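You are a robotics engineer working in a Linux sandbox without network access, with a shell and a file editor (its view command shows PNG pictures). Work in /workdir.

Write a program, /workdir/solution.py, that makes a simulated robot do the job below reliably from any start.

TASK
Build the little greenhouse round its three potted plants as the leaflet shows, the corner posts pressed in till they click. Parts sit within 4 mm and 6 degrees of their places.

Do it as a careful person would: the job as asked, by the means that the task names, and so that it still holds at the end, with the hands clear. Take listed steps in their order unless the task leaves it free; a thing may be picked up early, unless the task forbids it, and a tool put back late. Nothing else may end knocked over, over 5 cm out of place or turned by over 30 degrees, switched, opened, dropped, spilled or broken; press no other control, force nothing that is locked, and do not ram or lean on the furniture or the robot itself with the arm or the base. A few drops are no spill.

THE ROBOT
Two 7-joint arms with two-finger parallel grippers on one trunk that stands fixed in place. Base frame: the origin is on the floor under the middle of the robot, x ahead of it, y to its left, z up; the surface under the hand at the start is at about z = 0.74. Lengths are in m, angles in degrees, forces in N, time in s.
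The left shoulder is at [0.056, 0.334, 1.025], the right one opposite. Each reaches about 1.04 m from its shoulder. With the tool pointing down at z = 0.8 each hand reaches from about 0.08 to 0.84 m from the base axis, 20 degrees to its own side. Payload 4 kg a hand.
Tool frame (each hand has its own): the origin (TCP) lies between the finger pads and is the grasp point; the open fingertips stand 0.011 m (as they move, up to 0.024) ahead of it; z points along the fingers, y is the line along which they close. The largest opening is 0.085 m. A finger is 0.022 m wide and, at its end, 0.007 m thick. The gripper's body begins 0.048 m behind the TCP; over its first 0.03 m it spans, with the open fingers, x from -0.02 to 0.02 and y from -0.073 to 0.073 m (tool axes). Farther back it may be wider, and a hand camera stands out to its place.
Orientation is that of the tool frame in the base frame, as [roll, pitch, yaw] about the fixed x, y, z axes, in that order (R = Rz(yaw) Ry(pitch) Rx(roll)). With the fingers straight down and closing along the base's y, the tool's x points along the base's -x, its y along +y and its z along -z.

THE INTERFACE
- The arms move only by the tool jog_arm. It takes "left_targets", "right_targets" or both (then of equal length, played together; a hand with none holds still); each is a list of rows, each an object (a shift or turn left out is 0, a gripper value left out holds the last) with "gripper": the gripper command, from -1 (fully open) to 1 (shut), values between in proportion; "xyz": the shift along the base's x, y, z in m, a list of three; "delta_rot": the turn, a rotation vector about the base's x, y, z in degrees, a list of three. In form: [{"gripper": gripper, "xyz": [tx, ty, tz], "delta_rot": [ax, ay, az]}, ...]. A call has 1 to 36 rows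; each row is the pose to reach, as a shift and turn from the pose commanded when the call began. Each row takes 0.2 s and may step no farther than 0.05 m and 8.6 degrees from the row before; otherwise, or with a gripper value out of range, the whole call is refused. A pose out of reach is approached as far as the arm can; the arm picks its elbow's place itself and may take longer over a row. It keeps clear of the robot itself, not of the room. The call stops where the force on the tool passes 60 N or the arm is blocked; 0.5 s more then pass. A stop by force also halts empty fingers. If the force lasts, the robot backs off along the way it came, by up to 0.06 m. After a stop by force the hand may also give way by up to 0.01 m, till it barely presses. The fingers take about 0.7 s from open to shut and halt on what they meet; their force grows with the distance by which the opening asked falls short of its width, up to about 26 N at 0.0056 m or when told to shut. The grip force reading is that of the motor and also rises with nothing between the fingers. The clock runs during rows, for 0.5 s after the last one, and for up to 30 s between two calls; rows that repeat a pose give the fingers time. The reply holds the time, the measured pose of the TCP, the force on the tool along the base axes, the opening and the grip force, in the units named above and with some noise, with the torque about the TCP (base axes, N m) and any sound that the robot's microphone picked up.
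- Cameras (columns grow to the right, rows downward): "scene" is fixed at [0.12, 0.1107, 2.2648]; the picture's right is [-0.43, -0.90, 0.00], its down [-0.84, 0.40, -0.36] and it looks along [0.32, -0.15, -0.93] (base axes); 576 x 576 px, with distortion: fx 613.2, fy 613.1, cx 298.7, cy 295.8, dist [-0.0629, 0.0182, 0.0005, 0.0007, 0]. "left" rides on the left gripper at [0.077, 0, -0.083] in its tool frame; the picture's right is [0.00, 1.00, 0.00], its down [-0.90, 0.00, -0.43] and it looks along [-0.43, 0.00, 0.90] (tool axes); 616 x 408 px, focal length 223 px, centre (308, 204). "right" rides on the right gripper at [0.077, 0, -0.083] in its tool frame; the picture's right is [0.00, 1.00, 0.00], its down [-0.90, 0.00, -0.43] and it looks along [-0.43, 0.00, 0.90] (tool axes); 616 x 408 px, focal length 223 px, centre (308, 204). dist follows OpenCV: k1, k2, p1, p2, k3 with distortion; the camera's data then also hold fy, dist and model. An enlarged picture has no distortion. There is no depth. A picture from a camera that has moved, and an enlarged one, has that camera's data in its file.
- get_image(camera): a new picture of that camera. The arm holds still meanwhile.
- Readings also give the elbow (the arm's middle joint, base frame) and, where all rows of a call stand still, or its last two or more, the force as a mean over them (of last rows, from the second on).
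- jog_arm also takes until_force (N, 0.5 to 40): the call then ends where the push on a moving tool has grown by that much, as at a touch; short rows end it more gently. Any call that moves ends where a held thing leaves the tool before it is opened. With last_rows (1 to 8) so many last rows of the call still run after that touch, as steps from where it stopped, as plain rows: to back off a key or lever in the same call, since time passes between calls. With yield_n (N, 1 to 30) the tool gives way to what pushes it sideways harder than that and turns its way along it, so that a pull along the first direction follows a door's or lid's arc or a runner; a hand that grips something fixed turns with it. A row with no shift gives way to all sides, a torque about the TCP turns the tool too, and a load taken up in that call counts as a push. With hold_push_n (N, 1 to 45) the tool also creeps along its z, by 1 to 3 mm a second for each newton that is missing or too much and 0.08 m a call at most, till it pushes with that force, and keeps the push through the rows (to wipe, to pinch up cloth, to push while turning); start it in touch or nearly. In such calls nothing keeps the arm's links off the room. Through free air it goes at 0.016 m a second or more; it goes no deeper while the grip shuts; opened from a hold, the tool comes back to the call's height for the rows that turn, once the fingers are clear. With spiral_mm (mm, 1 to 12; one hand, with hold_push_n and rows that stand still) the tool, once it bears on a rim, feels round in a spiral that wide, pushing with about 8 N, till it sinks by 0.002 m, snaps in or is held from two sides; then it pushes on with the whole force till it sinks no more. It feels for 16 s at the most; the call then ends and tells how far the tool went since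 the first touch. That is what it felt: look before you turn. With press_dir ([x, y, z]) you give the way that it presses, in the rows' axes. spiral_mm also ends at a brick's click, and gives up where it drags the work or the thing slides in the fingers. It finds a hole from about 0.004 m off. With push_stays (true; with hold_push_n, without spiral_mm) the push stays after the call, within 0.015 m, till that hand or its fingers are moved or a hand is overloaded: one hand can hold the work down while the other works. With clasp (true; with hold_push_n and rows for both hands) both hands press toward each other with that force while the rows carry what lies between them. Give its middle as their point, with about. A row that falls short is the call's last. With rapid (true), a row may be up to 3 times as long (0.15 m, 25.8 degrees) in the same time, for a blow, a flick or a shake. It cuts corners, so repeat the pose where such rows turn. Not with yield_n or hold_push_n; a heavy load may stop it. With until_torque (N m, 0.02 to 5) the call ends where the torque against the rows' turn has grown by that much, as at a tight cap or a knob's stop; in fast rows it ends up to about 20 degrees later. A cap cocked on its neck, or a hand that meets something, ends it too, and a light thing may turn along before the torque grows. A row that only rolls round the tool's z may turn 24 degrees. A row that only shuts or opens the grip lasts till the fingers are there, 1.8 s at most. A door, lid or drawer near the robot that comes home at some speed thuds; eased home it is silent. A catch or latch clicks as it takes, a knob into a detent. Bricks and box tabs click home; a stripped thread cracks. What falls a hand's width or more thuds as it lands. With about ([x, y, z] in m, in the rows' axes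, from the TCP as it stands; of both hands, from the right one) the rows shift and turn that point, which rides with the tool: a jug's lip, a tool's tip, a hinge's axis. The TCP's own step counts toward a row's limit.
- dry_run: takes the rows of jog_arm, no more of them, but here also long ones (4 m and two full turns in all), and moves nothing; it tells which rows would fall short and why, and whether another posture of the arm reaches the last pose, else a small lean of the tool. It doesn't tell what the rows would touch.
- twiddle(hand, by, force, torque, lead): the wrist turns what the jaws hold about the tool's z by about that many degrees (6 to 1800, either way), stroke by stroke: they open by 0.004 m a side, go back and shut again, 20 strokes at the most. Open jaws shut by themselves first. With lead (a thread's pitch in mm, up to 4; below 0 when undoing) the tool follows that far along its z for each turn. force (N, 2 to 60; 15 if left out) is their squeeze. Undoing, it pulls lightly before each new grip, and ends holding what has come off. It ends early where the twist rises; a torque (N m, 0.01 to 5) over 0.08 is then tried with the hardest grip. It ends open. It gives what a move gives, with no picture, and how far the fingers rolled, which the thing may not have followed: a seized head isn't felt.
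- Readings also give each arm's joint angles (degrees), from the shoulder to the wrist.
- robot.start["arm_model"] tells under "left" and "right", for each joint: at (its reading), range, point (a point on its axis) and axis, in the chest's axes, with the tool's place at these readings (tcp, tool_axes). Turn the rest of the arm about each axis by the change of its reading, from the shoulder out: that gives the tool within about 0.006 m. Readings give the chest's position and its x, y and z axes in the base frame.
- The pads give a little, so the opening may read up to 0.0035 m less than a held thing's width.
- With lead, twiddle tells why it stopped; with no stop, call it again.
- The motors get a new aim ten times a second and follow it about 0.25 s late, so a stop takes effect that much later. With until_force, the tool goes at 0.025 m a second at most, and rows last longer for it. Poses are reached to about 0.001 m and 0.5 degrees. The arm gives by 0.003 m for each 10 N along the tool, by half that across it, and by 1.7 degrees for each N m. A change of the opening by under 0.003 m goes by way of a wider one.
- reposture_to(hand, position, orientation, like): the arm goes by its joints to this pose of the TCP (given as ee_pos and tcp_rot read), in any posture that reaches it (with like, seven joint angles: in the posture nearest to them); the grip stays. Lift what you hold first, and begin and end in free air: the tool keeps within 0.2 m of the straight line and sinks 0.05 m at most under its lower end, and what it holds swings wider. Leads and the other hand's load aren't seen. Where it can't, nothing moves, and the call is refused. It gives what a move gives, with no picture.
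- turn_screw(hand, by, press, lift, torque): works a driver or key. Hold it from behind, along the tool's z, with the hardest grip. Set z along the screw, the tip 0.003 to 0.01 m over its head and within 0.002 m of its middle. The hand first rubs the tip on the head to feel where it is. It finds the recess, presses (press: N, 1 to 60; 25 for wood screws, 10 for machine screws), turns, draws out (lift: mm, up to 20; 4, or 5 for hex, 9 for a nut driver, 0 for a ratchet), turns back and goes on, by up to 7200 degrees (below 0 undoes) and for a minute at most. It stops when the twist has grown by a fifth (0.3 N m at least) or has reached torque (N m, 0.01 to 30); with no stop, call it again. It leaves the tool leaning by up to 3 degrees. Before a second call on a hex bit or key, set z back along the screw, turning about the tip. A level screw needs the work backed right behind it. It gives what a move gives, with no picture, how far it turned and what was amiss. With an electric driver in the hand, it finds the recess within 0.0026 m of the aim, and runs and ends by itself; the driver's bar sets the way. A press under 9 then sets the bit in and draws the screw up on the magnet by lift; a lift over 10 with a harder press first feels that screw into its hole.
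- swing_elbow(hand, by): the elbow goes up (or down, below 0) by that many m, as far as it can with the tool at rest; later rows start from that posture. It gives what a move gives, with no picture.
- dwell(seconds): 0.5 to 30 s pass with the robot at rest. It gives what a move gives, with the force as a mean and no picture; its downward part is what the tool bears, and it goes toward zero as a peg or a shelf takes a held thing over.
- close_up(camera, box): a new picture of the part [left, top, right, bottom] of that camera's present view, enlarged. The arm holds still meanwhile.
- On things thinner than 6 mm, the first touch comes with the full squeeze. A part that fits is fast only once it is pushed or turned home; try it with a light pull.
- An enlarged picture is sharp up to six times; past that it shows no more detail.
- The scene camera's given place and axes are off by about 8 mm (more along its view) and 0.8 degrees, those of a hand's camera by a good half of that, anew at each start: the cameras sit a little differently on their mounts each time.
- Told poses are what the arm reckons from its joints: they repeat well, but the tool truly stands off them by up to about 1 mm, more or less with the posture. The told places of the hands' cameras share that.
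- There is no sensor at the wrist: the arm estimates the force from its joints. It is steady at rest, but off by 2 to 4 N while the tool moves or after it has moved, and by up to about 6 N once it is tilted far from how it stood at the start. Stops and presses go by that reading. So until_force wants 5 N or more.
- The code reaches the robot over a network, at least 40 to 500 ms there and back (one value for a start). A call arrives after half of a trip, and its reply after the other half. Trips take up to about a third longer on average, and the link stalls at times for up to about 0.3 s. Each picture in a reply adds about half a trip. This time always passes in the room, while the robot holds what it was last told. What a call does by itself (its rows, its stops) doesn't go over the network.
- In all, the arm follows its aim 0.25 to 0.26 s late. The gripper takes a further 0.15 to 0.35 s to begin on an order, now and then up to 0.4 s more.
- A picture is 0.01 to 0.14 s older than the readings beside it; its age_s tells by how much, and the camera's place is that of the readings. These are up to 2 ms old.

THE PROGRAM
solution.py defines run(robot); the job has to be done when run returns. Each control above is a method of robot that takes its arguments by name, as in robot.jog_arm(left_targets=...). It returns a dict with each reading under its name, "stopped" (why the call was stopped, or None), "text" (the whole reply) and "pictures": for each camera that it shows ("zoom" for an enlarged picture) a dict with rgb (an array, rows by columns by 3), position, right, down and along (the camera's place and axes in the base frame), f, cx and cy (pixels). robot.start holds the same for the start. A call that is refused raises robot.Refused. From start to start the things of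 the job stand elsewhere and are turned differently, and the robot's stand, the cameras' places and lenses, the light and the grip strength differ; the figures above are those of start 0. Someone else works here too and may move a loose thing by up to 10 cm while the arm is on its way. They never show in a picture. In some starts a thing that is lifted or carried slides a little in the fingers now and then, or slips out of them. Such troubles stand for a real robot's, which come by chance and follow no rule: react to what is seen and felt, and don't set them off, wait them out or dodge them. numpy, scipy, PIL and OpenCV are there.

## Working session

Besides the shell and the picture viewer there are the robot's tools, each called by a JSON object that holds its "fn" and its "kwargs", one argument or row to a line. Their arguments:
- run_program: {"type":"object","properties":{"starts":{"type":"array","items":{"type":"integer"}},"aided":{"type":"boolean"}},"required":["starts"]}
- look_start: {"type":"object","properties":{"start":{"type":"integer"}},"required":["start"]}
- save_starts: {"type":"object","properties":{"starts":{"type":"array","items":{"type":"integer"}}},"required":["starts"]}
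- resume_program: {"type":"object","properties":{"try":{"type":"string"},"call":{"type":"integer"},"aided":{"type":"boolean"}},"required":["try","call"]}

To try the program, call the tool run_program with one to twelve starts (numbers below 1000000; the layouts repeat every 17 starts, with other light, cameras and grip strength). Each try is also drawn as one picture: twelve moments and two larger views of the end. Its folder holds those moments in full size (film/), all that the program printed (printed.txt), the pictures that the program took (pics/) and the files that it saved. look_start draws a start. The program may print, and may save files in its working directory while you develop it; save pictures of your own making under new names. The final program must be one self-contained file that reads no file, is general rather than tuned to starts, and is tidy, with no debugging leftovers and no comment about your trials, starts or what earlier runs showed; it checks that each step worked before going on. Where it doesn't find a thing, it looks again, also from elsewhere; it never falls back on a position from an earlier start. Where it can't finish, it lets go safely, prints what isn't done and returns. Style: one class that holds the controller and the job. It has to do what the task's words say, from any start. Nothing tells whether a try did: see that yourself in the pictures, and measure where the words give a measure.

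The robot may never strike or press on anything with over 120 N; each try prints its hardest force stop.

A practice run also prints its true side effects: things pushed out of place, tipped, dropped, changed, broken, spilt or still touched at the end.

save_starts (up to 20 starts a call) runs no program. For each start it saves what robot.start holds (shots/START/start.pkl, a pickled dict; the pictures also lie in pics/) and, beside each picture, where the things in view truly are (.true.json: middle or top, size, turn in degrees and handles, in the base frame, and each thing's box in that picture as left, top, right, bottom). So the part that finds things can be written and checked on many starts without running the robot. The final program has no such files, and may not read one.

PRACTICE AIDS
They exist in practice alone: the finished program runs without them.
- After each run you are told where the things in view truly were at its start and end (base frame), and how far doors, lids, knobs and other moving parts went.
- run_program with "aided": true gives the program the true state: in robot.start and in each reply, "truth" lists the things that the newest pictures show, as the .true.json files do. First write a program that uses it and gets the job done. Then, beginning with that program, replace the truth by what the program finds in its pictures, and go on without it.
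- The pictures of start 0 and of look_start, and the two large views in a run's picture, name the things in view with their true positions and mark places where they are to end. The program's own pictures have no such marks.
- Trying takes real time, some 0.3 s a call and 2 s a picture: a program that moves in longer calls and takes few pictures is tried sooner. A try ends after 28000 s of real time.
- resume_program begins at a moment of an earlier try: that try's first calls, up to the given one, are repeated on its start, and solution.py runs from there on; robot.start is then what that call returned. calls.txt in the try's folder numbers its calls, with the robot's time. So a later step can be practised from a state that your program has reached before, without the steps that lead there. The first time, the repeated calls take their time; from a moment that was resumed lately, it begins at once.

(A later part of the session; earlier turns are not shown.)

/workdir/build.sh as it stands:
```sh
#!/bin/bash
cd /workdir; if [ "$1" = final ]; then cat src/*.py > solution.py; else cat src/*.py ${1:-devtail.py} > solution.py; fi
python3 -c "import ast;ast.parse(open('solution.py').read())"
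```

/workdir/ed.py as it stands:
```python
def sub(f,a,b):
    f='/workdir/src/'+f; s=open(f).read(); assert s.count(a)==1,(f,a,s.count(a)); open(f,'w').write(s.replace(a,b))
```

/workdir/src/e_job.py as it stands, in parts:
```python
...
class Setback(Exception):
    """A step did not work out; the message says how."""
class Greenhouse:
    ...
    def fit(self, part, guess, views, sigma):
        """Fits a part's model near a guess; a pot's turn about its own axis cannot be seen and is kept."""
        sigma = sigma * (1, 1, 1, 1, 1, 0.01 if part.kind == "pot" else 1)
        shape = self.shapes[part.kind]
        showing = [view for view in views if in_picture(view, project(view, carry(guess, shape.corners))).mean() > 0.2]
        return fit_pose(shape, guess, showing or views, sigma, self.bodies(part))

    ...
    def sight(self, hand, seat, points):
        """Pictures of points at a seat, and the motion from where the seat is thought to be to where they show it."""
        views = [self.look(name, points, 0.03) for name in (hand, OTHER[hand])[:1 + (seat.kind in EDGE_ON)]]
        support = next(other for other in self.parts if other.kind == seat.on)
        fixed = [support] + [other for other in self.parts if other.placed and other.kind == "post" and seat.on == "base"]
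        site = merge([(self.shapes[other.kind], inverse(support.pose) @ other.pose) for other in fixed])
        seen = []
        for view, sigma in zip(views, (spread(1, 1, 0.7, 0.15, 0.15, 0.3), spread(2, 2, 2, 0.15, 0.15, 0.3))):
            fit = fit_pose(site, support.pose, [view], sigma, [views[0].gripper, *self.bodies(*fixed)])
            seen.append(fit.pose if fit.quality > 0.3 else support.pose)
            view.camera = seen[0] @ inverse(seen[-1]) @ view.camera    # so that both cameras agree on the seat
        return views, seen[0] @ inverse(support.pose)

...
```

```bash
cd /workdir && cat src/a_geometry.py src/b_shapes.py
```

```text
"""Builds the little greenhouse: pots, posts, wall panes, roof frame, roof panes, ridge cap.

Every part has a small 3-D model. The hand cameras are calibrated on the slate base; parts are
found by colour and then measured by fitting the model's edges to enlarged pictures.
"""
from contextlib import suppress
from functools import lru_cache
from itertools import permutations, product
from types import SimpleNamespace as Record

import cv2
import numpy as np
from scipy.linalg import block_diag
from scipy.ndimage import gaussian_filter, maximum_filter1d
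from scipy.optimize import least_squares
from scipy.spatial import ConvexHull
from scipy.spatial.transform import Rotation

MM = 0.001
DEG = np.pi / 180
UP = np.array([0.0, 0.0, 1.0])


# ---------------------------------------------------------------- rigid poses (4 x 4)

def pose(position=(0, 0, 0), rotation=None):
    matrix = np.eye(4)
    matrix[:3, 3] = position
    if rotation is not None:
        matrix[:3, :3] = rotation
    return matrix


def shift(x=0.0, y=0.0, z=0.0):
    return pose((x, y, z))


def spin(vector):
    """Rotation matrix of a rotation vector in radians."""
    return cv2.Rodrigues(np.array(vector, float))[0]


def rotvec(rotation):
    return Rotation.from_matrix(rotation).as_rotvec()


def turn(axis, degrees):
    return pose(rotation=spin(np.eye(3)["xyz".index(axis)] * degrees * DEG))


def inverse(matrix):
    return pose(-matrix[:3, :3].T @ matrix[:3, 3], matrix[:3, :3].T)


def carry(matrix, points):
    return np.asarray(points) @ matrix[:3, :3].T + matrix[:3, 3]


def nudge(matrix, step):
    """The pose after a small shift and turn along its own axes."""
    return matrix @ pose(step[:3], spin(step[3:]))


def offset(first, second):
    """The step with which nudge leads from the first pose to the second."""
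    between = inverse(first) @ second
    return np.r_[between[:3, 3], rotvec(between[:3, :3])]


def unit(vectors):
    return vectors / np.maximum(np.linalg.norm(vectors, axis=-1, keepdims=True), 1e-12)


def heading(matrix):
    return np.degrees(np.arctan2(matrix[1, 0], matrix[0, 0]))


def tilt(matrix):
    return np.degrees(np.arccos(np.clip(matrix[2, 2], -1, 1)))


def spread(along, across, height, roll, pitch, yaw):
    """Standard deviations of a pose along its own axes, given in mm and degrees."""
    return np.r_[np.array([along, across, height]) * MM, np.array([roll, pitch, yaw]) * DEG]


def own_axes(matrix, sigma):
    """Standard deviations along the outer axes, as those along the pose's own axes."""
    return np.sqrt(sigma.reshape(2, 3) ** 2 @ matrix[:3, :3] ** 2).ravel()


def close(first, second, metres, degrees):
    step = offset(first, second)
    return np.linalg.norm(step[:3]) < metres and np.linalg.norm(step[3:]) < degrees * DEG


# ---------------------------------------------------------------- shapes made of convex solids (mm)

def block(xs, ys, zs):
    return list(product(xs, ys, zs))


def circle(radius, z, x=0.0, y=0.0, count=24):
    angles = np.arange(count) * 2 * np.pi / count
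    return [(x + radius * np.cos(a), y + radius * np.sin(a), z) for a in angles]


def lathe(profile, x=0.0, y=0.0, count=24):
    return [point for radius, z in profile for point in circle(radius, z, x, y, count)]


def square(half, z, x=0.0, y=0.0):
    return [(x + half * i, y + half * j, z) for i, j in ((-1, -1), (1, -1), (1, 1), (-1, 1))]


def mirrored(points, flips=((1, 1), (-1, 1), (1, -1), (-1, -1))):
    return [np.array(points, float) * (i, j, 1) for i, j in flips]


def bulk(solids):
    """The bounding planes of convex solids, stacked, with the index of each solid's first."""
    planes = [np.unique(ConvexHull(np.array(s) * MM).equations.round(7), axis=0) for s in solids]
    return Record(planes=np.vstack(planes), first=np.cumsum([0] + [len(p) for p in planes[:-1]]))


def distance(body, points):
    """How far points lie outside the solids (below 0: inside)."""
    heights = points @ body.planes[:, :3].T + body.planes[:, 3]
    return np.maximum.reduceat(heights, body.first, axis=1).min(axis=1)


def clearance(body, extent, points):
    """The least distance of points from the solids, which span the points extent; 0.01 m at the most."""
    near = ((points > extent.min(axis=0) - 0.01) & (points < extent.max(axis=0) + 0.01)).all(axis=1)
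    return distance(body, points[near]).min() if near.any() else 0.01


def hides(body, points, eye):
    """Which points the solids hide from the eye."""
    start = points @ body.planes[:, :3].T + body.planes[:, 3]
    rate = (eye - points) @ body.planes[:, :3].T
    rate[np.abs(rate) < 1e-12] = 1e-12
    crossing = -start / rate
    enter = np.maximum.reduceat(np.where(rate < 0, crossing, 0), body.first, axis=1)
    leave = np.minimum.reduceat(np.where(rate > 0, crossing, 1), body.first, axis=1)
    return (np.maximum(enter, 0) < np.minimum(leave, 1)).any(axis=1)


def make_shape(colour, solids, holes=(), cover=(), glass=(), lowest=-np.inf):
    """A part's model: its solids, and points along their edges with the two faces that meet there.

    holes are outlines (anticlockwise, facing up); cover is solids that only hide things; glass is
    points that are only in the way; edges under the height lowest are left out.
    """
    edges = []
    for corners in solids:
        hull = ConvexHull(np.array(corners) * MM)
        for i, neighbours in enumerate(hull.neighbors):
            for j in neighbours[neighbours > i]:
                normals = hull.equations[[i, j], :3]
                if normals[0] @ normals[1] < 0.9999:
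                    ends = hull.points[np.intersect1d(hull.simplices[i], hull.simplices[j])]
                    edges.append((*ends, *normals, False))
    for outline in holes:
        outline = np.array(outline) * MM
        for a, b in zip(outline, np.roll(outline, -1, axis=0)):
            edges.append((a, b, UP, unit(np.cross(UP, b - a)), True))
    rows = []
    for a, b, one, other, is_hole in edges:
        count = max(1, int(1.2 * np.sqrt(np.linalg.norm(b - a) / MM)))
        rows += [np.r_[a + (b - a) * (k + 0.5) / count, unit(b - a), one, other, is_hole] for k in range(count)]
    rows = np.array([row for row in rows if row[2] > lowest * MM])
    body = bulk(solids)
    # Where solids join flush, or one lies inside another, there is no edge to see.
    side = np.cross(rows[:, 3:6], rows[:, 6:9])
    angles = (np.arange(24) + 0.37) * np.pi / 12
    filled = sum(distance(body, rows[:, :3] + 0.2 * MM * (np.cos(a) * rows[:, 6:9] + np.sin(a) * side)) < 0
                 for a in angles)
    rounded = np.sum(rows[:, 6:9] * rows[:, 9:12], axis=1) > 0.85
    keep = (rows[:, 12] > 0) | np.where(rounded, filled <= 12, (filled != 12) & (filled < 22))
    rows, rounded, corners = rows[keep], rounded[keep], np.vstack([*solids, *cover]) * MM
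    return Record(points=rows[:, :3], tangents=rows[:, 3:6], one=rows[:, 6:9], other=rows[:, 9:12],
                  hole=rows[:, 12] > 0, rounded=rounded, colour=np.full(len(rows), colour), solid=body,
                  solids=[np.array(solid) * MM for solid in solids], body=bulk([*solids, *cover]), corners=corners,
                  skin=np.vstack([rows[:, :3], corners, np.reshape(glass, (-1, 3)) * MM]))


def merge(members):
    """One rigid model from (shape, pose) pairs."""
    def gather(key, move=lambda place, values: values):
        return np.concatenate([move(place, getattr(shape, key)) for shape, place in members])

    def rotate(place, vectors):
        return vectors @ place[:3, :3].T

    counts = np.cumsum([0] + [len(shape.body.planes) for shape, _ in members])
    body = Record(planes=np.vstack([shape.body.planes @ inverse(place) for shape, place in members]),
                  first=np.concatenate([shape.body.first + n for (shape, _), n in zip(members, counts)]))
    return Record(points=gather("points", carry), tangents=gather("tangents", rotate), one=gather("one", rotate),
                  other=gather("other", rotate), hole=gather("hole"), rounded=gather("rounded"),
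                  colour=gather("colour"), solid=members[0][0].solid, solids=members[0][0].solids, body=body,
                  corners=gather("corners", carry), skin=gather("skin", carry))


def pane_border(half_length, low, high, faces, border=6.7):
    """The four bars of a pane, as (x, across the pane, through it) triples."""
    inner = half_length - border
    return [block((-half_length, -inner), (low, high), faces), block((inner, half_length), (low, high), faces),
            block((-inner, inner), (low, low + border), faces), block((-inner, inner), (high - border, high), faces)]


def make_shapes():
    """The models. x runs along a part and z up; the origin is in the middle of the face that it sits on."""
    here, ends, sides = pose(), ((1, 1), (-1, 1)), ((1, 1), (1, -1))
    slab = [block((-120, 120), (-75, 75), (-22, 0))]
    sockets = [square(6.3, 0, x, y) for x in (-100, 100) for y in (-55, 55)]
    rings = [circle(radius, 10, x)[::way] for x in (-60, 0, 60) for radius, way in ((20.1, 1), (23.9, -1))]
    rib = block((2.1, 9), (2.1, 9), (0, 85)) + block((3.4, 8), (3.4, 8), (95,))
    gable = [(x, y, z) for x in (103, 109) for y, z in ((-60, 0), (60, 0), (-60, 15.5), (60, 15.5), (0, 43))]
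    ledge = [(x, y, z) for x in (91, 103) for y, z in ((-60, 0), (60, 0), (-60, 10.2), (60, 10.2), (0, 37))]
    skylight = block(range(-90, 91, 10), range(-15, 16, 10), [1.5])
    shapes = {
        "base": merge([(make_shape("slate", slab, sockets), here),
                       (make_shape("any", [block((-1, 1), (-1, 1), (-9, -8))], rings,
                                   [lathe([(20, 0), (20, 3)], x, count=8) for x in (-60, 0, 60)]), here)]),
        "pot": make_shape("clay", [lathe([(17.5, 0.4), (21.3, 32.7)], count=36), lathe([(23, 32.7), (23, 42.5)], count=36)],
                          [circle(20.3, 42.5, count=36)], [lathe([(17, 46), (19, 54), (8, 67)], count=12)]),
        "post": make_shape("white", mirrored(rib) + [block((-4, 4), (-4, 4), (0, 95)),
                                                     square(6, 0) + square(6, -11.5) + square(4, -14),
                                                     lathe([(3.1, 95), (3.1, 98), (1.5, 102.3)], count=12)]),
        "frame": make_shape("white", mirrored(gable, ends) + mirrored(ledge, ends)
                            + mirrored(block((-109, 109), (46, 64), (0, 8)), sides)
                            + mirrored(block((-109, 109), (60, 64), (8, 18)), sides)
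                            + [block((-103, 103), (-7, 7), (27.5, 44))],
                            [circle(3.5, 44, x, count=12) for x in (-60, 60)]),
        "roof pane": merge([(make_shape("green", pane_border(101.5, -27, 27, (0, 3)), glass=skylight), here),
                            (make_shape("any", [lathe([(7, 3), (7, 16.7), (5.8, 17.9)], count=16)]), here)]),
        "cap": make_shape("green", [block((-100, 100), (-11.9, 11.9), (0, 2.8)), block((-84.5, 84.5), (-4, 4), (2.8, 16.6))]
                          + [lathe([(3, 0), (3, -8.5), (1.3, -12)], x, count=12) for x in (-60, 60)])}
    for kind, half in (("long pane", 94.5), ("short pane", 49.5)):
        bars = [np.array(bar)[:, [0, 2, 1]] for bar in pane_border(half, 0, 93, (-1.5, 1.5))]
        shapes[kind] = make_shape("green", bars, glass=block(np.arange(-half, half, 9), [0], range(0, 90, 9)), lowest=25)
    return shapes


# How each kind is found and handled (mm and degrees). In the order in which they are sought.
#   rests: how it may lie: its turn, the height of what it lies on, and the yaws to try
#   alike: turns about its middle after which it looks much the same from afar
#   turns: how many turns about its z leave it the same
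#   grip:  the height at which it is gripped, its width there, the opening to take it and to leave it
#   tips:  how low the fingertips may go on it, the best first
#   yaws:  where the hand's camera may stand, seen from its x
#   play:  by how much it may have shifted and swung between the fingers, apart from sliding down
#   entry: the height over its seat from which it may touch
LEVEL = pose()
KINDS = {
    "base": Record(rests=[(LEVEL, 0, range(-180, 0, 5))], turns=2),
    "frame": Record(rests=[(LEVEL, 7, range(0, 180, 4))], alike=[],
                    turns=2, grip=(36, 14, 34, 30), tips=(14, 26), yaws=(0,), play=(1.5, 2), entry=8),
    "post": Record(rests=[*((LEVEL, 11, [yaw]) for yaw in (0, 30, 60)), (turn("y", 90), 4, range(0, 360, 10))],
                   alike=[("z", 45), ("x", 180), ("y", 180)],
                   turns=4, grip=(72, 18, 36, 32), tips=(56, 65), yaws=(0,), play=(1.5, 2), entry=14),
    "pot": Record(rests=[(LEVEL, 4, [0]), (turn("y", 80.3), 4, range(0, 360, 20))], alike=[],
                  turns=12, grip=(37.7, 46, 66, 60), tips=(14, 24), yaws=(0,), play=(1.5, 2), entry=10),
    "roof pane": Record(rests=[(LEVEL, 4, range(0, 180, 3)), (LEVEL, 14, range(0, 180, 3))], alike=[("x", 180)],
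                        turns=2, grip=(14, 14, 32, 28), tips=(5,), yaws=(90, 60, 120), play=(1.5, 2), entry=10),
    "cap": Record(rests=[(LEVEL, 5, range(0, 180, 3)), (turn("x", 49), 4, range(0, 360, 3))],
                  alike=[("x", roll) for roll in range(15, 360, 15)],
                  turns=2, grip=(13, 8, 17, 17), tips=(5, 8), yaws=(0,), play=(3, 3.5), entry=12),
    "long pane": Record(rests=[(LEVEL, 9, range(0, 180, 3))], alike=[],
                        turns=2, grip=(83, 3, 20, 13), tips=(52, 60, 68), yaws=(0,), play=(0.7, 3.5), entry=103),
    "short pane": Record(rests=[(LEVEL, 9, range(0, 180, 5))], alike=[("y", 90)],
                         turns=2, grip=(83, 3, 20, 13), tips=(52, 60, 68), yaws=(0,), play=(0.7, 3.5), entry=103)}
WALL_PANES = ("long pane", "short pane")
EDGE_ON = (*WALL_PANES, "cap")    # the hand that holds these sees too little of them
LEANS = (-80, -45, -30, -15, 0, 12, 22, 30, 37, 45, 55, 70, 90)
PLANTS = {"ruby houseleek": (0.51, 0.305, 0.185), "white ghost plant": (0.335, 0.34, 0.325),
          "golden sedum": (0.475, 0.41, 0.115)}    # their shares of red, green and blue; from left to right


def leaflet():
    """The seats in the order of the leaflet: what goes there, on which part, and where on it."""
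    def seat(name, kind, on, x=0, y=0, z=0, turned=LEVEL, plant=None):
        return Record(name=name, kind=kind, on=on, place=shift(x * MM, y * MM, z * MM) @ turned, plant=plant, part=None)

    rows, ends = (("far", 1), ("near", -1)), (("right", 1), ("left", -1))
    return ([seat(f"potted {plant}", "pot", "base", x, plant=plant) for plant, x in zip(PLANTS, (-60, 0, 60))]
            + [seat(f"{row} {end} post", "post", "base", 100 * i, 55 * j) for row, j in rows for end, i in ends]
            + [seat(f"{end} wall pane", "short pane", "base", x=100 * i, turned=turn("z", 90)) for end, i in ends]
            + [seat(f"{row} wall pane", "long pane", "base", y=55 * j) for row, j in rows]
            + [seat("roof frame", "frame", "base", z=95)]
            + [seat(f"{row} roof pane", "roof pane", "frame", 0, 32.9 * j, 22.3, turn("x", -24 * j)) for row, j in rows]
            + [seat("ridge cap", "cap", "frame", z=44)])


def twins(kind):
    """The turns that leave a part the same."""
    count = KINDS[kind].turns
    flips = [LEVEL, shift(z=93 * MM) @ turn("x", 180)] if kind in WALL_PANES else [LEVEL]
    return [flip @ turn("z", 360 * k / count) for flip in flips for k in range(count)]


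def pinch(height, width, tips, yaw, lean):
    """The tool's pose on a part that it grips at this height, with the fingertips down to tips (mm)."""
    slant = min(abs(lean), 55) * DEG
    beyond = (height - tips - 8 * np.sin(slant)) / np.cos(slant)
    return upright_tool((0, 0, height * MM), yaw, lean) @ shift(z=beyond * MM - finger_reach(width * MM))


def ways(kind, toppled):
    """The ways to grip a kind, the best first.

    grasp is the tool's pose in the part's frame, and gap the opening with which it comes. What has toppled
    may lie close to other things, so a narrow opening is tried too. A wall pane is then also scooped up:
    the fingers come askew, and it swings into line as they shut.
    """
    spec, options = KINDS[kind], []
    height, width, wide = spec.grip[:3]
    for (rank, tips), yaw, lean, gap in product(enumerate(spec.tips), spec.yaws, LEANS, (wide, width + 7)[:1 + toppled]):
        options.append(Record(cost=2 * rank + (yaw != spec.yaws[0]) + min(((lean - 15) / 20) ** 2, 5) + 4 * (gap < wide),
                              gap=gap * MM, grasp=pinch(height, width, tips, yaw, lean), swing=LEVEL))
    if toppled and kind in WALL_PANES:
        alongs = (0, -20, 20, -42, 42, -64, 64) if kind == "long pane" else (0, -20, 20)
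        for skew, along, lean in product((-57, -45, -33, -20, 20, 33, 45, 57), alongs, (-15, 0, 15, 30, 42)):
            span = 13 * MM * np.tan(skew * DEG)
            options.append(Record(cost=6 + (skew / 25) ** 2 + abs(along) / 6 + (lean / 20) ** 2, gap=abs(span) + 0.013,
                                  grasp=shift(x=along * MM) @ pinch(87, width, 80, 0, lean),
                                  swing=shift(z=93 * MM) @ turn("x", skew) @ shift(y=-span / 2, z=-93 * MM)))
    return sorted(options, key=lambda way: way.cost)


def centred(hold, kind):
    """A part's pose in the tool frame once the fingers have drawn it to their middle."""
    return shift(y=-carry(hold, (0, 0, KINDS[kind].grip[0] * MM))[1]) @ hold


def finger_reach(gap):
    """How far the fingertips stand ahead of the TCP at this opening."""
    return 0.0238 - 0.0128 * (max(gap - 0.01, 0) / 0.075) ** 2.2


def gripper_solids(gap):
    """Fingers, links, palm, wrist and camera in the tool frame (mm)."""
    half, tip = gap / 2 / MM, finger_reach(gap) / MM
    pad = block((-11.2, 11.2), (half, half + 7.5), (tip - 38, tip - 3)) + block((-8, 8), (half, half + 7.5), (tip,))
    back = block((-9, 9), (half + 7, half + 14), (tip - 48, tip - 8))
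    link = block((-14, 14), (half + 5, half + 22), (tip - 42,)) + block((-19, 19), (5, 58 + half * 0.35), (-64, -80))
    sides = ((1, 1), (1, -1))
    return mirrored(pad, sides) + mirrored(back, sides) + mirrored(link, sides) + [
        block((-21, 21), (-40, 40), (-80, -50)), lathe([(40, -84), (46, -150), (46, -260)], count=8),
        block((52, 104), (-24, 24), (-125, -72))]


@lru_cache(maxsize=None)
def gripper_model(gap):
    """The gripper's solids, and points all over them."""
    solids, points = gripper_solids(gap), []
    for corners in solids:
        corners = np.array(corners) * MM
        pairs = ConvexHull(corners).simplices[:, [[0, 1], [1, 2], [0, 2]]].reshape(-1, 2)
        for a, b in corners[np.unique(np.sort(pairs, axis=1), axis=0)]:
            points.append(np.linspace(a, b, 2 + int(np.linalg.norm(b - a) / 0.016)))
    return Record(body=bulk(solids), skin=np.unique(np.vstack(points).round(4), axis=0))
```

```bash
cd /workdir && cat ed.py && python3 - <<'E'
from ed import sub
sub('src/e_job.py','''            seen.append(fit.pose if fit.quality > 0.3 else support.pose)
''','''            if fit.quality < 0.25 and not seen:
                raise Setback("its seat could not be seen")
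            seen.append(fit.pose if fit.quality > 0.3 else support.pose)
''')
E
rm -rf bak/src024; cp -r src bak/src024; ./build.sh restail.py; awk 'length>125{print FILENAME": "FNR": "length}' src/*.py; cat src/c_vision.py src/d_arms.py
```

```text
def sub(f,a,b):
    f='/workdir/src/'+f; s=open(f).read(); assert s.count(a)==1,(f,a,s.count(a)); open(f,'w').write(s.replace(a,b))
src/e_job.py: 218: 129
src/e_job.py: 250: 126
src/e_job.py: 285: 126
src/e_job.py: 423: 126
src/e_job.py: 449: 127
src/e_job.py: 496: 128
# ---------------------------------------------------------------- pictures

AREA = ((0.30, 0.88), (-0.60, 0.64))    # where things are sought: the ranges of x and y
CELL, LAYER = 2.5 * MM, 4 * MM          # the grid on which they are sought
STRAY = 0.24                            # how far round the spot where it fell a part is sought at any tilt


def ramp(values, low, high):
    return np.clip((values - low) / (high - low), 0, 1)


def colour_share(rgb, colour):
    """How surely (0 to 1) white-balanced pixels have a colour."""
    total = rgb.sum(axis=-1) + 12
    red, green, blue = (rgb[..., k] / total for k in range(3))
    if colour == "green":
        return ramp(green - red, 0.015, 0.06) * ramp(green - blue, 0.0, 0.03)
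    if colour == "white":
        return ramp(red - blue, 0.125, 0.075) * ramp(green - red, 0.04, 0.015) * ramp(total, 140, 220)
    if colour == "bright white":    # stands out against the slate too
        return colour_share(rgb, "white") * ramp(total, 250, 600)
    if colour == "slate":
        return ramp(red - blue, 0.10, 0.05) * ramp(green - red, 0.05, 0.025) * ramp(total, 100, 160)
    if colour == "clay":
        return ramp(red - 2 * green + blue, 0.07, 0.14) * ramp(red - green, 0.10, 0.16)
    return np.ones_like(total)


def project(view, points):
    local = carry(inverse(view.camera), points)
    return local[..., :2] / np.maximum(local[..., 2:], 0.01) * view.focal + view.centre


def in_picture(view, pixels, margin=3):
    height, width = view.image.shape[:2]
    return ((pixels > margin) & (pixels < (width - 1 - margin, height - 1 - margin))).all(axis=-1)


def sample(image, pixels):
    pixels = pixels.astype(np.float32)
    return cv2.remap(image, pixels[..., 0], pixels[..., 1], cv2.INTER_LINEAR, borderMode=cv2.BORDER_REPLICATE)


def hidden(view, points, blockers):
    """Which points the camera's own gripper or one of the blockers (body, pose) hides."""
    result = np.zeros(len(points), bool)
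    for body, place in [view.gripper] + list(blockers):
        back = inverse(place)
        result |= hides(body, carry(back, points), carry(back, view.camera[:3, 3]))
    return result


def edges_in_view(shape, place, view, blockers):
    """The model's visible edge points: pixel, normal (into the part), and how a nudge moves them."""
    eye = carry(inverse(place), view.camera[:3, 3])
    sight = unit(eye - shape.points)
    one, other = np.sum(shape.one * sight, axis=1), np.sum(shape.other * sight, axis=1)
    outline = (one * other < 0) & ~shape.hole
    wanted = np.where(shape.hole, one > 0.2, outline | ((one > 0) & (other > 0) & ~shape.rounded))
    wanted &= np.abs(np.sum(shape.tangents * sight, axis=1)) < 0.99
    wanted &= in_picture(view, project(view, carry(place, shape.points)))
    index = np.flatnonzero(wanted)
    outward = unit(shape.one[index] + shape.other[index])
    lifted = shape.points[index] + 0.15 * MM * outward + 0.3 * MM * sight[index]
    seen = ~hides(shape.body, lifted, eye) & ~hidden(view, carry(place, lifted), blockers)
    index, outward = index[seen], outward[seen]
    points = shape.points[index]
    pixels = project(view, carry(place, points))
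    along = unit(project(view, carry(place, points + 1e-5 * shape.tangents[index])) - pixels)
    normals = np.c_[-along[:, 1], along[:, 0]]
    slope = np.stack([np.sum((project(view, carry(place, points + 1e-5 * axis)) - pixels) * normals, axis=1)
                      for axis in np.eye(3)], axis=1) / 1e-5
    outward = np.where(shape.hole[index, None], shape.other[index], outward)
    sign = np.where(np.sum(slope * outward, axis=1) > 0, -1, 1)[:, None]
    normals, slope = normals * sign, slope * sign
    beyond = points + 0.6 * MM * outward
    free = (outline[index] & ~hides(shape.body, beyond, beyond - 0.3 * sight[index])) | shape.hole[index]
    return Record(points=points, pixels=pixels, normals=normals, outline=free, colour=shape.colour[index],
                  jacobian=np.c_[slope, np.cross(points, slope)])


def edge_profiles(view, edges, reach):
    """Edge strength across each edge point, at half-pixel steps from -reach to reach pixels."""
    steps = np.arange(-2 * reach - 4, 2 * reach + 5) / 2
    line = edges.pixels[:, None] + edges.normals[:, None] * steps[None, :, None]
    along = edges.normals[:, None, ::-1] * (1, -1)
    rgb = sum(sample(view.image, line + k * along) for k in (-1.2, 0, 1.2)) / 3
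    level = rgb[:, 4:-4].mean(axis=2) + 40
    contrast = np.linalg.norm(rgb[:, 5:-3] - rgb[:, 3:-5], axis=2) / level
    share = np.empty(rgb.shape[:2])
    for colour in np.unique(edges.colour):
        share[edges.colour == colour] = colour_share(rgb[edges.colour == colour], colour)
    inside, outside = np.maximum(share[:, 7:-1], share[:, 8:]), share[:, :-8]
    inside = np.maximum(inside, view.lenience)
    fitting = np.where(edges.outline[:, None], inside * (1 - 0.5 * outside),
                       0.6 * np.minimum(inside, np.maximum(outside, view.lenience)))
    return contrast, fitting


def search_pose(shape, place, views, sigma, blockers):
    """The nudge, within about 2.5 sigma, that puts the most model edges on picture edges."""
    tables = []
    for view in views:
        edges = edges_in_view(shape, place, view, blockers)
        if len(edges.points):
            reach = int(np.clip(2.5 * np.percentile(np.linalg.norm(edges.jacobian * sigma, axis=1), 90), 4, 70))
            contrast, fitting = edge_profiles(view, edges, reach)
            peak = contrast / np.maximum(maximum_filter1d(contrast, 7, axis=1), 1e-6)
            strength = np.pad(contrast / (contrast + 0.05) * peak ** 2 * fitting, ((0, 0), (1, 1)))
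            stride = 1 + len(edges.points) // 300
            tables.append((edges.jacobian[::stride].astype(np.float32), strength[::stride], reach))
    if not tables:
        return place
    random = np.random.default_rng(0)
    best, scale = np.zeros((1, 6)), 1.2
    while True:
        trials = best[random.integers(len(best), size=1500)] + random.normal(size=(1500, 6)) * sigma * scale
        trials = np.vstack([best, trials]).astype(np.float32)
        score, widest = -0.5 * np.sum((trials / sigma) ** 2, axis=1), 0
        for jacobian, strength, reach in tables:
            width = reach * scale / 8
            widest = max(widest, width)
            blurred = maximum_filter1d(strength, 2 * int(2 * width) + 1, axis=1)
            blurred = cv2.GaussianBlur(blurred, (0, 0), sigmaX=max(width, 0.7), sigmaY=1e-3)
            column = np.clip((2 * (trials @ jacobian.T + reach) + 1.5).astype(np.int32), 0, strength.shape[1] - 1)
            score += blurred.ravel()[column + np.arange(len(strength)) * strength.shape[1]].sum(axis=1)
        best = trials[np.argsort(-score)[:30]]
        if widest < 0.2:
            return nudge(place, best[0].astype(float))
        scale *= 0.55


def match_edges(shape, place, view, blockers, reach):
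    """The visible edge points with the offset (pixels) and weight of the nearest fitting picture edge."""
    edges = edges_in_view(shape, place, view, blockers)
    if not len(edges.points):
        edges.offset = edges.weight = np.zeros(0)
        return edges
    contrast, fitting = edge_profiles(view, edges, reach)
    steps = np.arange(-2 * reach + 1, 2 * reach) / 2
    before, middle, after = contrast[:, :-2], contrast[:, 1:-1], contrast[:, 2:]
    strength = middle / (middle + 0.05) * fitting[:, 1:-1] * ((middle >= before) & (middle > after) & (middle > 0.02))
    pick = np.arange(len(middle)), np.argmax(strength * np.exp(-(steps / reach) ** 2), axis=1)
    bend = np.minimum(before[pick] - 2 * middle[pick] + after[pick], -1e-6)
    edges.offset = steps[pick[1]] + np.clip(0.25 * (before[pick] - after[pick]) / bend, -0.25, 0.25)
    edges.weight = strength[pick]
    return edges


def fit_pose(shape, guess, views, sigma, blockers=()):
    """Fits a model to pictures. Gives its pose, the share of its outline found, and how all its edges agree.

    Among several pictures each may shift a little, since the cameras' told poses do not quite agree.
    """
    place = search_pose(shape, guess, views, sigma, blockers)
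    prior = np.r_[sigma, np.repeat([view.focal * (2e-3 if len(views) > 1 else 1e-6) for view in views], 2)]
    shifts = np.zeros((len(views), 2))
    for reach in (5, 4, 3, 2, 2):
        matches = [match_edges(shape, place, Record(**{**vars(view), "centre": view.centre + moved}), blockers, reach)
                   for view, moved in zip(views, shifts)]
        jacobian, found, weight, outline, points = (np.concatenate([getattr(m, key) for m in matches])
                                                    for key in ("jacobian", "offset", "weight", "outline", "points"))
        jacobian = np.c_[jacobian, block_diag(*[m.normals for m in matches])]
        step, drift = np.zeros(len(prior)), np.r_[offset(guess, place), shifts.ravel()]
        for _ in range(4):
            trust = weight / (1 + ((found - jacobian @ step) / (0.3 * reach)) ** 2) ** 2
            information = jacobian.T @ (jacobian * trust[:, None]) + np.diag(prior ** -2.0)
            step = np.linalg.solve(information, jacobian.T @ (trust * found) - drift / prior ** 2)
        place, shifts = nudge(place, step[:6]), shifts + step[6:].reshape(-1, 2)
    miss = np.abs(found - jacobian @ step)
    hit = ((miss < 1.2) & (weight > 0.1))[outline]
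    facing, ahead = unit(jacobian[outline, :3]) ** 2, points[outline, :2] > 0
    sides = np.c_[facing[:, :2] * ahead, facing[:, :2] * ~ahead, facing[:, 2]]
    weakest = ((hit @ sides + 2) / (sides.sum(axis=0) + 3)).min()
    return Record(pose=place, quality=min(hit.sum() / max(len(hit), 20), 0.15 + 1.2 * weakest),
                  agreement=weight @ np.exp(-miss ** 2) / max(len(miss), 20), matches=matches)


def likeliest(fits):
    """The fit whose edges agree best; the first is the expected one and has to be clearly beaten."""
    return max(fits, key=lambda fit: fit.agreement * (1.2 if fit is fits[0] else 1))


def cover(view, shape, place):
    """Marks the pixels that a model takes up as no longer clear."""
    for corners in shape.solids:
        outline = cv2.convexHull(np.rint(project(view, carry(place, corners))).astype(np.int32))
        cv2.fillConvexPoly(view.clear, outline, 0)


def colour_maps(views, colour):
    """Each view with a picture of two layers: its share of a colour, and where it is clear."""
    return [(view, np.dstack([colour_share(view.image, colour) * view.clear, view.clear]).astype(np.float32))
            for view in views]


def colour_at(maps, points):
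    """The mean share of the colour at these points."""
    total = sum(sample(image, pixels[None])[0] * in_picture(view, pixels)[:, None]
                for view, image in maps for pixels in [project(view, points)])
    return np.mean(total[:, 0] / np.maximum(total[:, 1], 1))


def colour_layer(maps, corner, rows, columns, witnesses=1):
    """The share of the colour on a level grid that begins at the corner; rows go along x.

    It counts for less where fewer pictures than witnesses show the place.
    """
    total = 0
    for view, image in maps:
        lens = np.r_[np.c_[view.focal * np.eye(2), view.centre], [UP]]
        plane = lens @ inverse(view.camera)[:3] @ np.c_[(0, CELL, 0, 0), (CELL, 0, 0, 0), (*corner, 1)]
        total = total + cv2.warpPerspective(image, plane, (columns, rows), flags=cv2.INTER_LINEAR | cv2.WARP_INVERSE_MAP)
    return cv2.GaussianBlur(total[..., 0] / np.maximum(total[..., 1], witnesses), (0, 0), 0.7)


def scattered(points, count=40):
    """So many of the points, spread as widely as can be."""
    chosen = [points[0]]
    gaps = np.full(len(points), np.inf)
    while len(chosen) < count:
        gaps = np.minimum(gaps, np.linalg.norm(points - chosen[-1], axis=1))
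        chosen.append(points[gaps.argmax()])
    return np.array(chosen)


def probes(shape, resting=None):
    """Points in a model's solids, and points just outside them: beside them, if it is known how it rests."""
    random = np.random.default_rng(0)
    if resting is None:
        cloud = random.uniform(shape.corners.min(axis=0) - 9 * MM, shape.corners.max(axis=0) + 9 * MM, (40000, 3))
    else:
        cloud = shape.points[random.integers(len(shape.points), size=4000)] + random.normal(size=(4000, 3)) * 4 * MM
    depth = distance(shape.solid, cloud)
    beside = resting is None or ~hides(shape.solid, cloud - resting[2, :3], cloud + resting[2, :3])
    return (scattered(cloud[(depth < -0.9 * MM) & (depth > -3 * MM)]),
            scattered(cloud[beside & (depth > 6 * MM) & (depth < 9 * MM)]))


def propose(shape, rests, maps, count):
    """The poses where a colour best fills the model and not its rim. rests holds (pose, yaws) pairs."""
    margin = int(0.16 / CELL)
    xs, ys = (np.arange(low - margin * CELL, high + margin * CELL, CELL) for low, high in AREA)
    rows, columns = len(xs) - 2 * margin, len(ys) - 2 * margin
    layers, proposals = {}, []

    def layer(level):
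        if level not in layers:
            layers[level] = colour_layer(maps, (xs[0], ys[0], level * LAYER), len(xs), len(ys))
        return layers[level]

    for resting, yaws in rests:
        best, best_yaw = np.full((rows, columns), -np.inf, np.float32), np.zeros((rows, columns))
        inside, outside = probes(shape, resting)
        for yaw in yaws:
            score = np.zeros((rows, columns), np.float32)
            for points, add in ((inside, np.add), (outside, np.subtract)):
                cells = np.rint(carry(turn("z", yaw) @ resting, points) / (CELL, CELL, LAYER)).astype(int)
                for i, j, level in cells + (margin, margin, 0):
                    add(score, layer(level)[i:i + rows, j:j + columns], out=score)
            best_yaw[score > best] = yaw
            np.maximum(best, score, out=best)
        peaks = np.argwhere(best == cv2.dilate(best, np.ones((11, 11))))
        for i, j in peaks[np.argsort(-best[tuple(peaks.T)])[:count]]:
            place = shift(xs[i + margin], ys[j + margin]) @ turn("z", best_yaw[i, j]) @ resting
            proposals.append((best[i, j] / len(inside), place))
    least = max(0.08, 0.3 * max(score for score, _ in proposals))
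    return [place for score, place in proposals if score > least]


def tumble(shape, maps, spot, count):
    """The poses at any tilt, near a spot on the table, where a colour best fills the model and not its rim."""
    random, cell = np.random.default_rng(0), np.array([CELL, CELL, LAYER])
    corner, size = spot - (STRAY, STRAY, 0), (np.array([2 * STRAY, 2 * STRAY, 0.2]) / cell).astype(int)
    sharp = np.dstack([colour_layer(maps, corner + k * LAYER * UP, *size[:2], 3) for k in range(size[2])])
    sharp[[0, -1]] = sharp[:, [0, -1]] = sharp[..., -1] = 0
    blurred = gaussian_filter(sharp, (1.5, 1.5, 0.7))
    odds = np.maximum(sharp - gaussian_filter(sharp, (5, 5, 0)), 1e-3).ravel().astype(float) ** 4
    inside, outside = probes(shape)
    middle, variance = inside.mean(axis=0), inside.var(axis=0)
    levers = np.sqrt(variance.sum() - variance) + 5 * MM

    def scores(turns, places, field):
        points = (np.vstack([inside, outside]) - middle) @ turns.as_matrix().transpose(0, 2, 1) + places[:, None]
        shares = field[tuple(np.clip(np.rint(points / cell).astype(int), 0, size - 1).T)]
        sunk = np.maximum(-points[:, :len(inside), 2].min(axis=1), 0)
        return shares[:len(inside)].mean(axis=0) - shares[len(inside):].mean(axis=0) - 30 * sunk

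    turns = Rotation.random(60000, random)
    seeds = np.c_[np.unravel_index(random.choice(sharp.size, len(turns), p=odds / odds.sum()), size)] * cell
    places = seeds - turns.apply(random.choice(inside - middle, len(turns)))
    keep = np.argsort(-scores(turns, places, blurred))[:500]
    for step in np.geomspace(10, 1, 40) * MM:    # each of these climbs by itself
        steps = random.normal(size=(20 * len(keep), 6)) * np.tile(np.linspace(0, step, 20), len(keep))[:, None]
        parents = keep.repeat(20)
        turns, places = turns[parents] * Rotation.from_rotvec(steps[:, 3:] / levers), places[parents] + steps[:, :3]
        merit = scores(turns, places, blurred if step > 3 * MM else sharp)
        keep = 20 * np.arange(len(keep)) + merit.reshape(-1, 20).argmax(axis=1)
    chosen = []
    for k in keep[np.argsort(-merit[keep])]:
        if all(np.linalg.norm(places[k] - places[other]) > 0.012 for other in chosen):
            chosen.append(k)
    return [pose(corner + places[k], turns[k].as_matrix()) @ pose(-middle) for k in chosen[:count]]
# ---------------------------------------------------------------- arms

DOWN = pose(rotation=np.diag([1.0, -1.0, -1.0]))    # fingers down, camera on the far side


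def upright_tool(position, yaw=0.0, lean=0.0):
    """A tool pose; with lean above 0 the fingers point toward the camera's side."""
    return pose(position) @ turn("z", yaw) @ DOWN @ turn("y", lean)


def swing_and_yaw(tool):
    """Splits an orientation into a yaw about the vertical and the swing away from it."""
    axis = np.cross(-UP, tool[:3, 2])
    swing = unit(axis) * np.arctan2(np.linalg.norm(axis), -tool[2, 2])
    return swing, heading(pose(rotation=spin(-swing)) @ tool)


def path(start, end, stride, yaw=None):
    """Poses from start to end, a row apart. The hand never rolls through camera-toward-the-robot."""
    (swing, start_yaw), (end_swing, end_yaw) = swing_and_yaw(start), swing_and_yaw(end)
    if yaw is not None:
        start_yaw += 360 * round((yaw - start_yaw) / 360)
    if abs((end_yaw - start_yaw + 180) % 360 - 180) < 30 and yaw is None:
        end_yaw = start_yaw + (end_yaw - start_yaw + 180) % 360 - 180
    angle = np.linalg.norm(end_swing - swing) / DEG + abs(end_yaw - start_yaw)
    count = 1 + int(np.linalg.norm(end[:3, 3] - start[:3, 3]) / stride + angle / 8.4)    # the last joint may need both
    return [pose(start[:3, 3] + (end - start)[:3, 3] * t, spin(swing + (end_swing - swing) * t))
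            @ turn("z", start_yaw + (end_yaw - start_yaw) * t) @ DOWN for t in np.arange(1, count + 1) / count]


def make_arm(start, hand):
    model, chest = start["arm_model"][hand], pose(start["chest position"], np.array(start["chest axes"]).T)
    points = carry(chest, model["point"])
    tool = chest @ pose(model["tcp"], Rotation.from_matrix(np.array(model["tool_axes"]).T).as_matrix())
    return Record(at=np.radians(model["at"]), limits=np.radians(model["range"]), points=points, tool=tool,
                  axes=unit(np.array(model["axis"]) @ chest[:3, :3].T), way=np.sign(model["axis"][0][2]),
                  lengths=np.linalg.norm(np.diff([points[1], points[3], points[5], tool[:3, 3]], axis=0), axis=1))


def forward(arm, joints):
    """The tool's pose, the joints' places and the Jacobian at these joint angles."""
    chain, points, axes = pose(), [], []
    for point, axis, angle in zip(arm.points, arm.axes, joints - arm.at):
        points.append(carry(chain, point))
        axes.append(chain[:3, :3] @ axis)
        rotation = spin(axis * angle)
        chain = chain @ pose(point - rotation @ point, rotation)
    tool, points, axes = chain @ arm.tool, np.array(points), np.array(axes)
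    return tool, points, np.vstack([np.cross(axes, tool[:3, 3] - points).T, axes.T])


def follow(arm, joints, target):
    """The joints after a jog to a near pose (least joint motion), the joints' places, and the miss."""
    for _ in range(4):
        tool, points, jacobian = forward(arm, joints)
        error = np.r_[(target - tool)[:3, 3], rotvec(target[:3, :3] @ tool[:3, :3].T)]
        joints = joints + jacobian.T @ np.linalg.solve(jacobian @ jacobian.T + 1e-4 * np.eye(6), error)
        joints = np.clip(joints, *arm.limits.T)
    return joints, points, np.linalg.norm(error * (1, 1, 1, 0.1, 0.1, 0.1))


def swivel(points):
    """By how many degrees the elbow has swung round from straight up, given the joints' places."""
    line = unit(points[5] - points[1])
    return np.degrees(np.arccos(np.clip(unit(np.cross(line, points[3] - points[1])) @ unit(np.cross(line, UP)), -1, 1)))


def links(elbow, wrist, tool):
    """Points along the forearm and the hand, and in the hand's camera."""
    return np.vstack([np.linspace(elbow, wrist, 4), np.linspace(wrist, tool[:3, 3], 5), carry(tool, (0.06, 0, -0.1))])


def apart(first, second):
    return np.linalg.norm(first[:, None] - second, axis=2).min()


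def elbow_up(arm, tool):
    """Joint angles (degrees) that reach a pose with the elbow straight up, and the elbow's and wrist's places."""
    upper, lower, hand = arm.lengths
    wrist = tool[:3, 3] - hand * tool[:3, 2]
    line = wrist - arm.points[1]
    span = np.clip(np.linalg.norm(line), upper - lower + MM, upper + lower - 1e-6)
    azimuth = np.arctan2(line[1], line[0])
    rise = np.arctan2(line[2], np.hypot(*line[:2])) + np.arccos((upper ** 2 + span ** 2 - lower ** 2) / (2 * upper * span))
    bend = np.pi - np.arccos((upper ** 2 + lower ** 2 - span ** 2) / (2 * upper * lower))
    forearm = spin(UP * azimuth) @ (np.cos(rise - bend), 0, np.sin(rise - bend))
    elbow_axis, wrist_axis = spin(UP * azimuth)[:, 1], unit(np.cross(forearm, tool[:3, 2]))

    def angle(first, second, about):
        return np.arctan2(np.cross(first, second) @ about, first @ second)
    return np.degrees([arm.way * azimuth, np.pi / 2 - rise, 0, bend, -arm.way * angle(elbow_axis, wrist_axis, forearm),
                       angle(forearm, tool[:3, 2], wrist_axis),
                       -arm.way * angle(wrist_axis, -tool[:3, 1], tool[:3, 2])]), wrist - lower * forearm, wrist


def strain(arm, tool, fold=130):
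    """How awkward a pose is for the arm, whose elbow may fold so far: 0 when easy, over 10 when out of the question."""
    joints, elbow, wrist = elbow_up(arm, tool)
    stretch = np.linalg.norm(wrist - arm.points[1]) - arm.lengths[:2].sum()
    excess = np.array([(stretch + 0.035) / 0.008, (joints[3] - fold) / 2.3, (abs(joints[4]) - 90) / 20,
                       (24 - joints[5]) / 6, (joints[5] - 100) / 4, (abs(joints[6]) - 135) / 9,
                       (arm.wall + 0.13 - wrist[1]) / 0.012, (0.26 - apart(links(elbow, wrist, tool), arm.other)) / 0.015])
    return np.sum(np.maximum(excess, 0) ** 2)

Traceback (most recent call last):
  File "<stdin>", line 2, in <module>
  File "/workdir/ed.py", line 2, in sub
    f='/workdir/src/'+f; s=open(f).read(); assert s.count(a)==1,(f,a,s.count(a)); open(f,'w').write(s.replace(a,b))
                           ~~~~^^^
FileNotFoundError: [Errno 2] No such file or directory: '/workdir/src/src/e_job.py'
```

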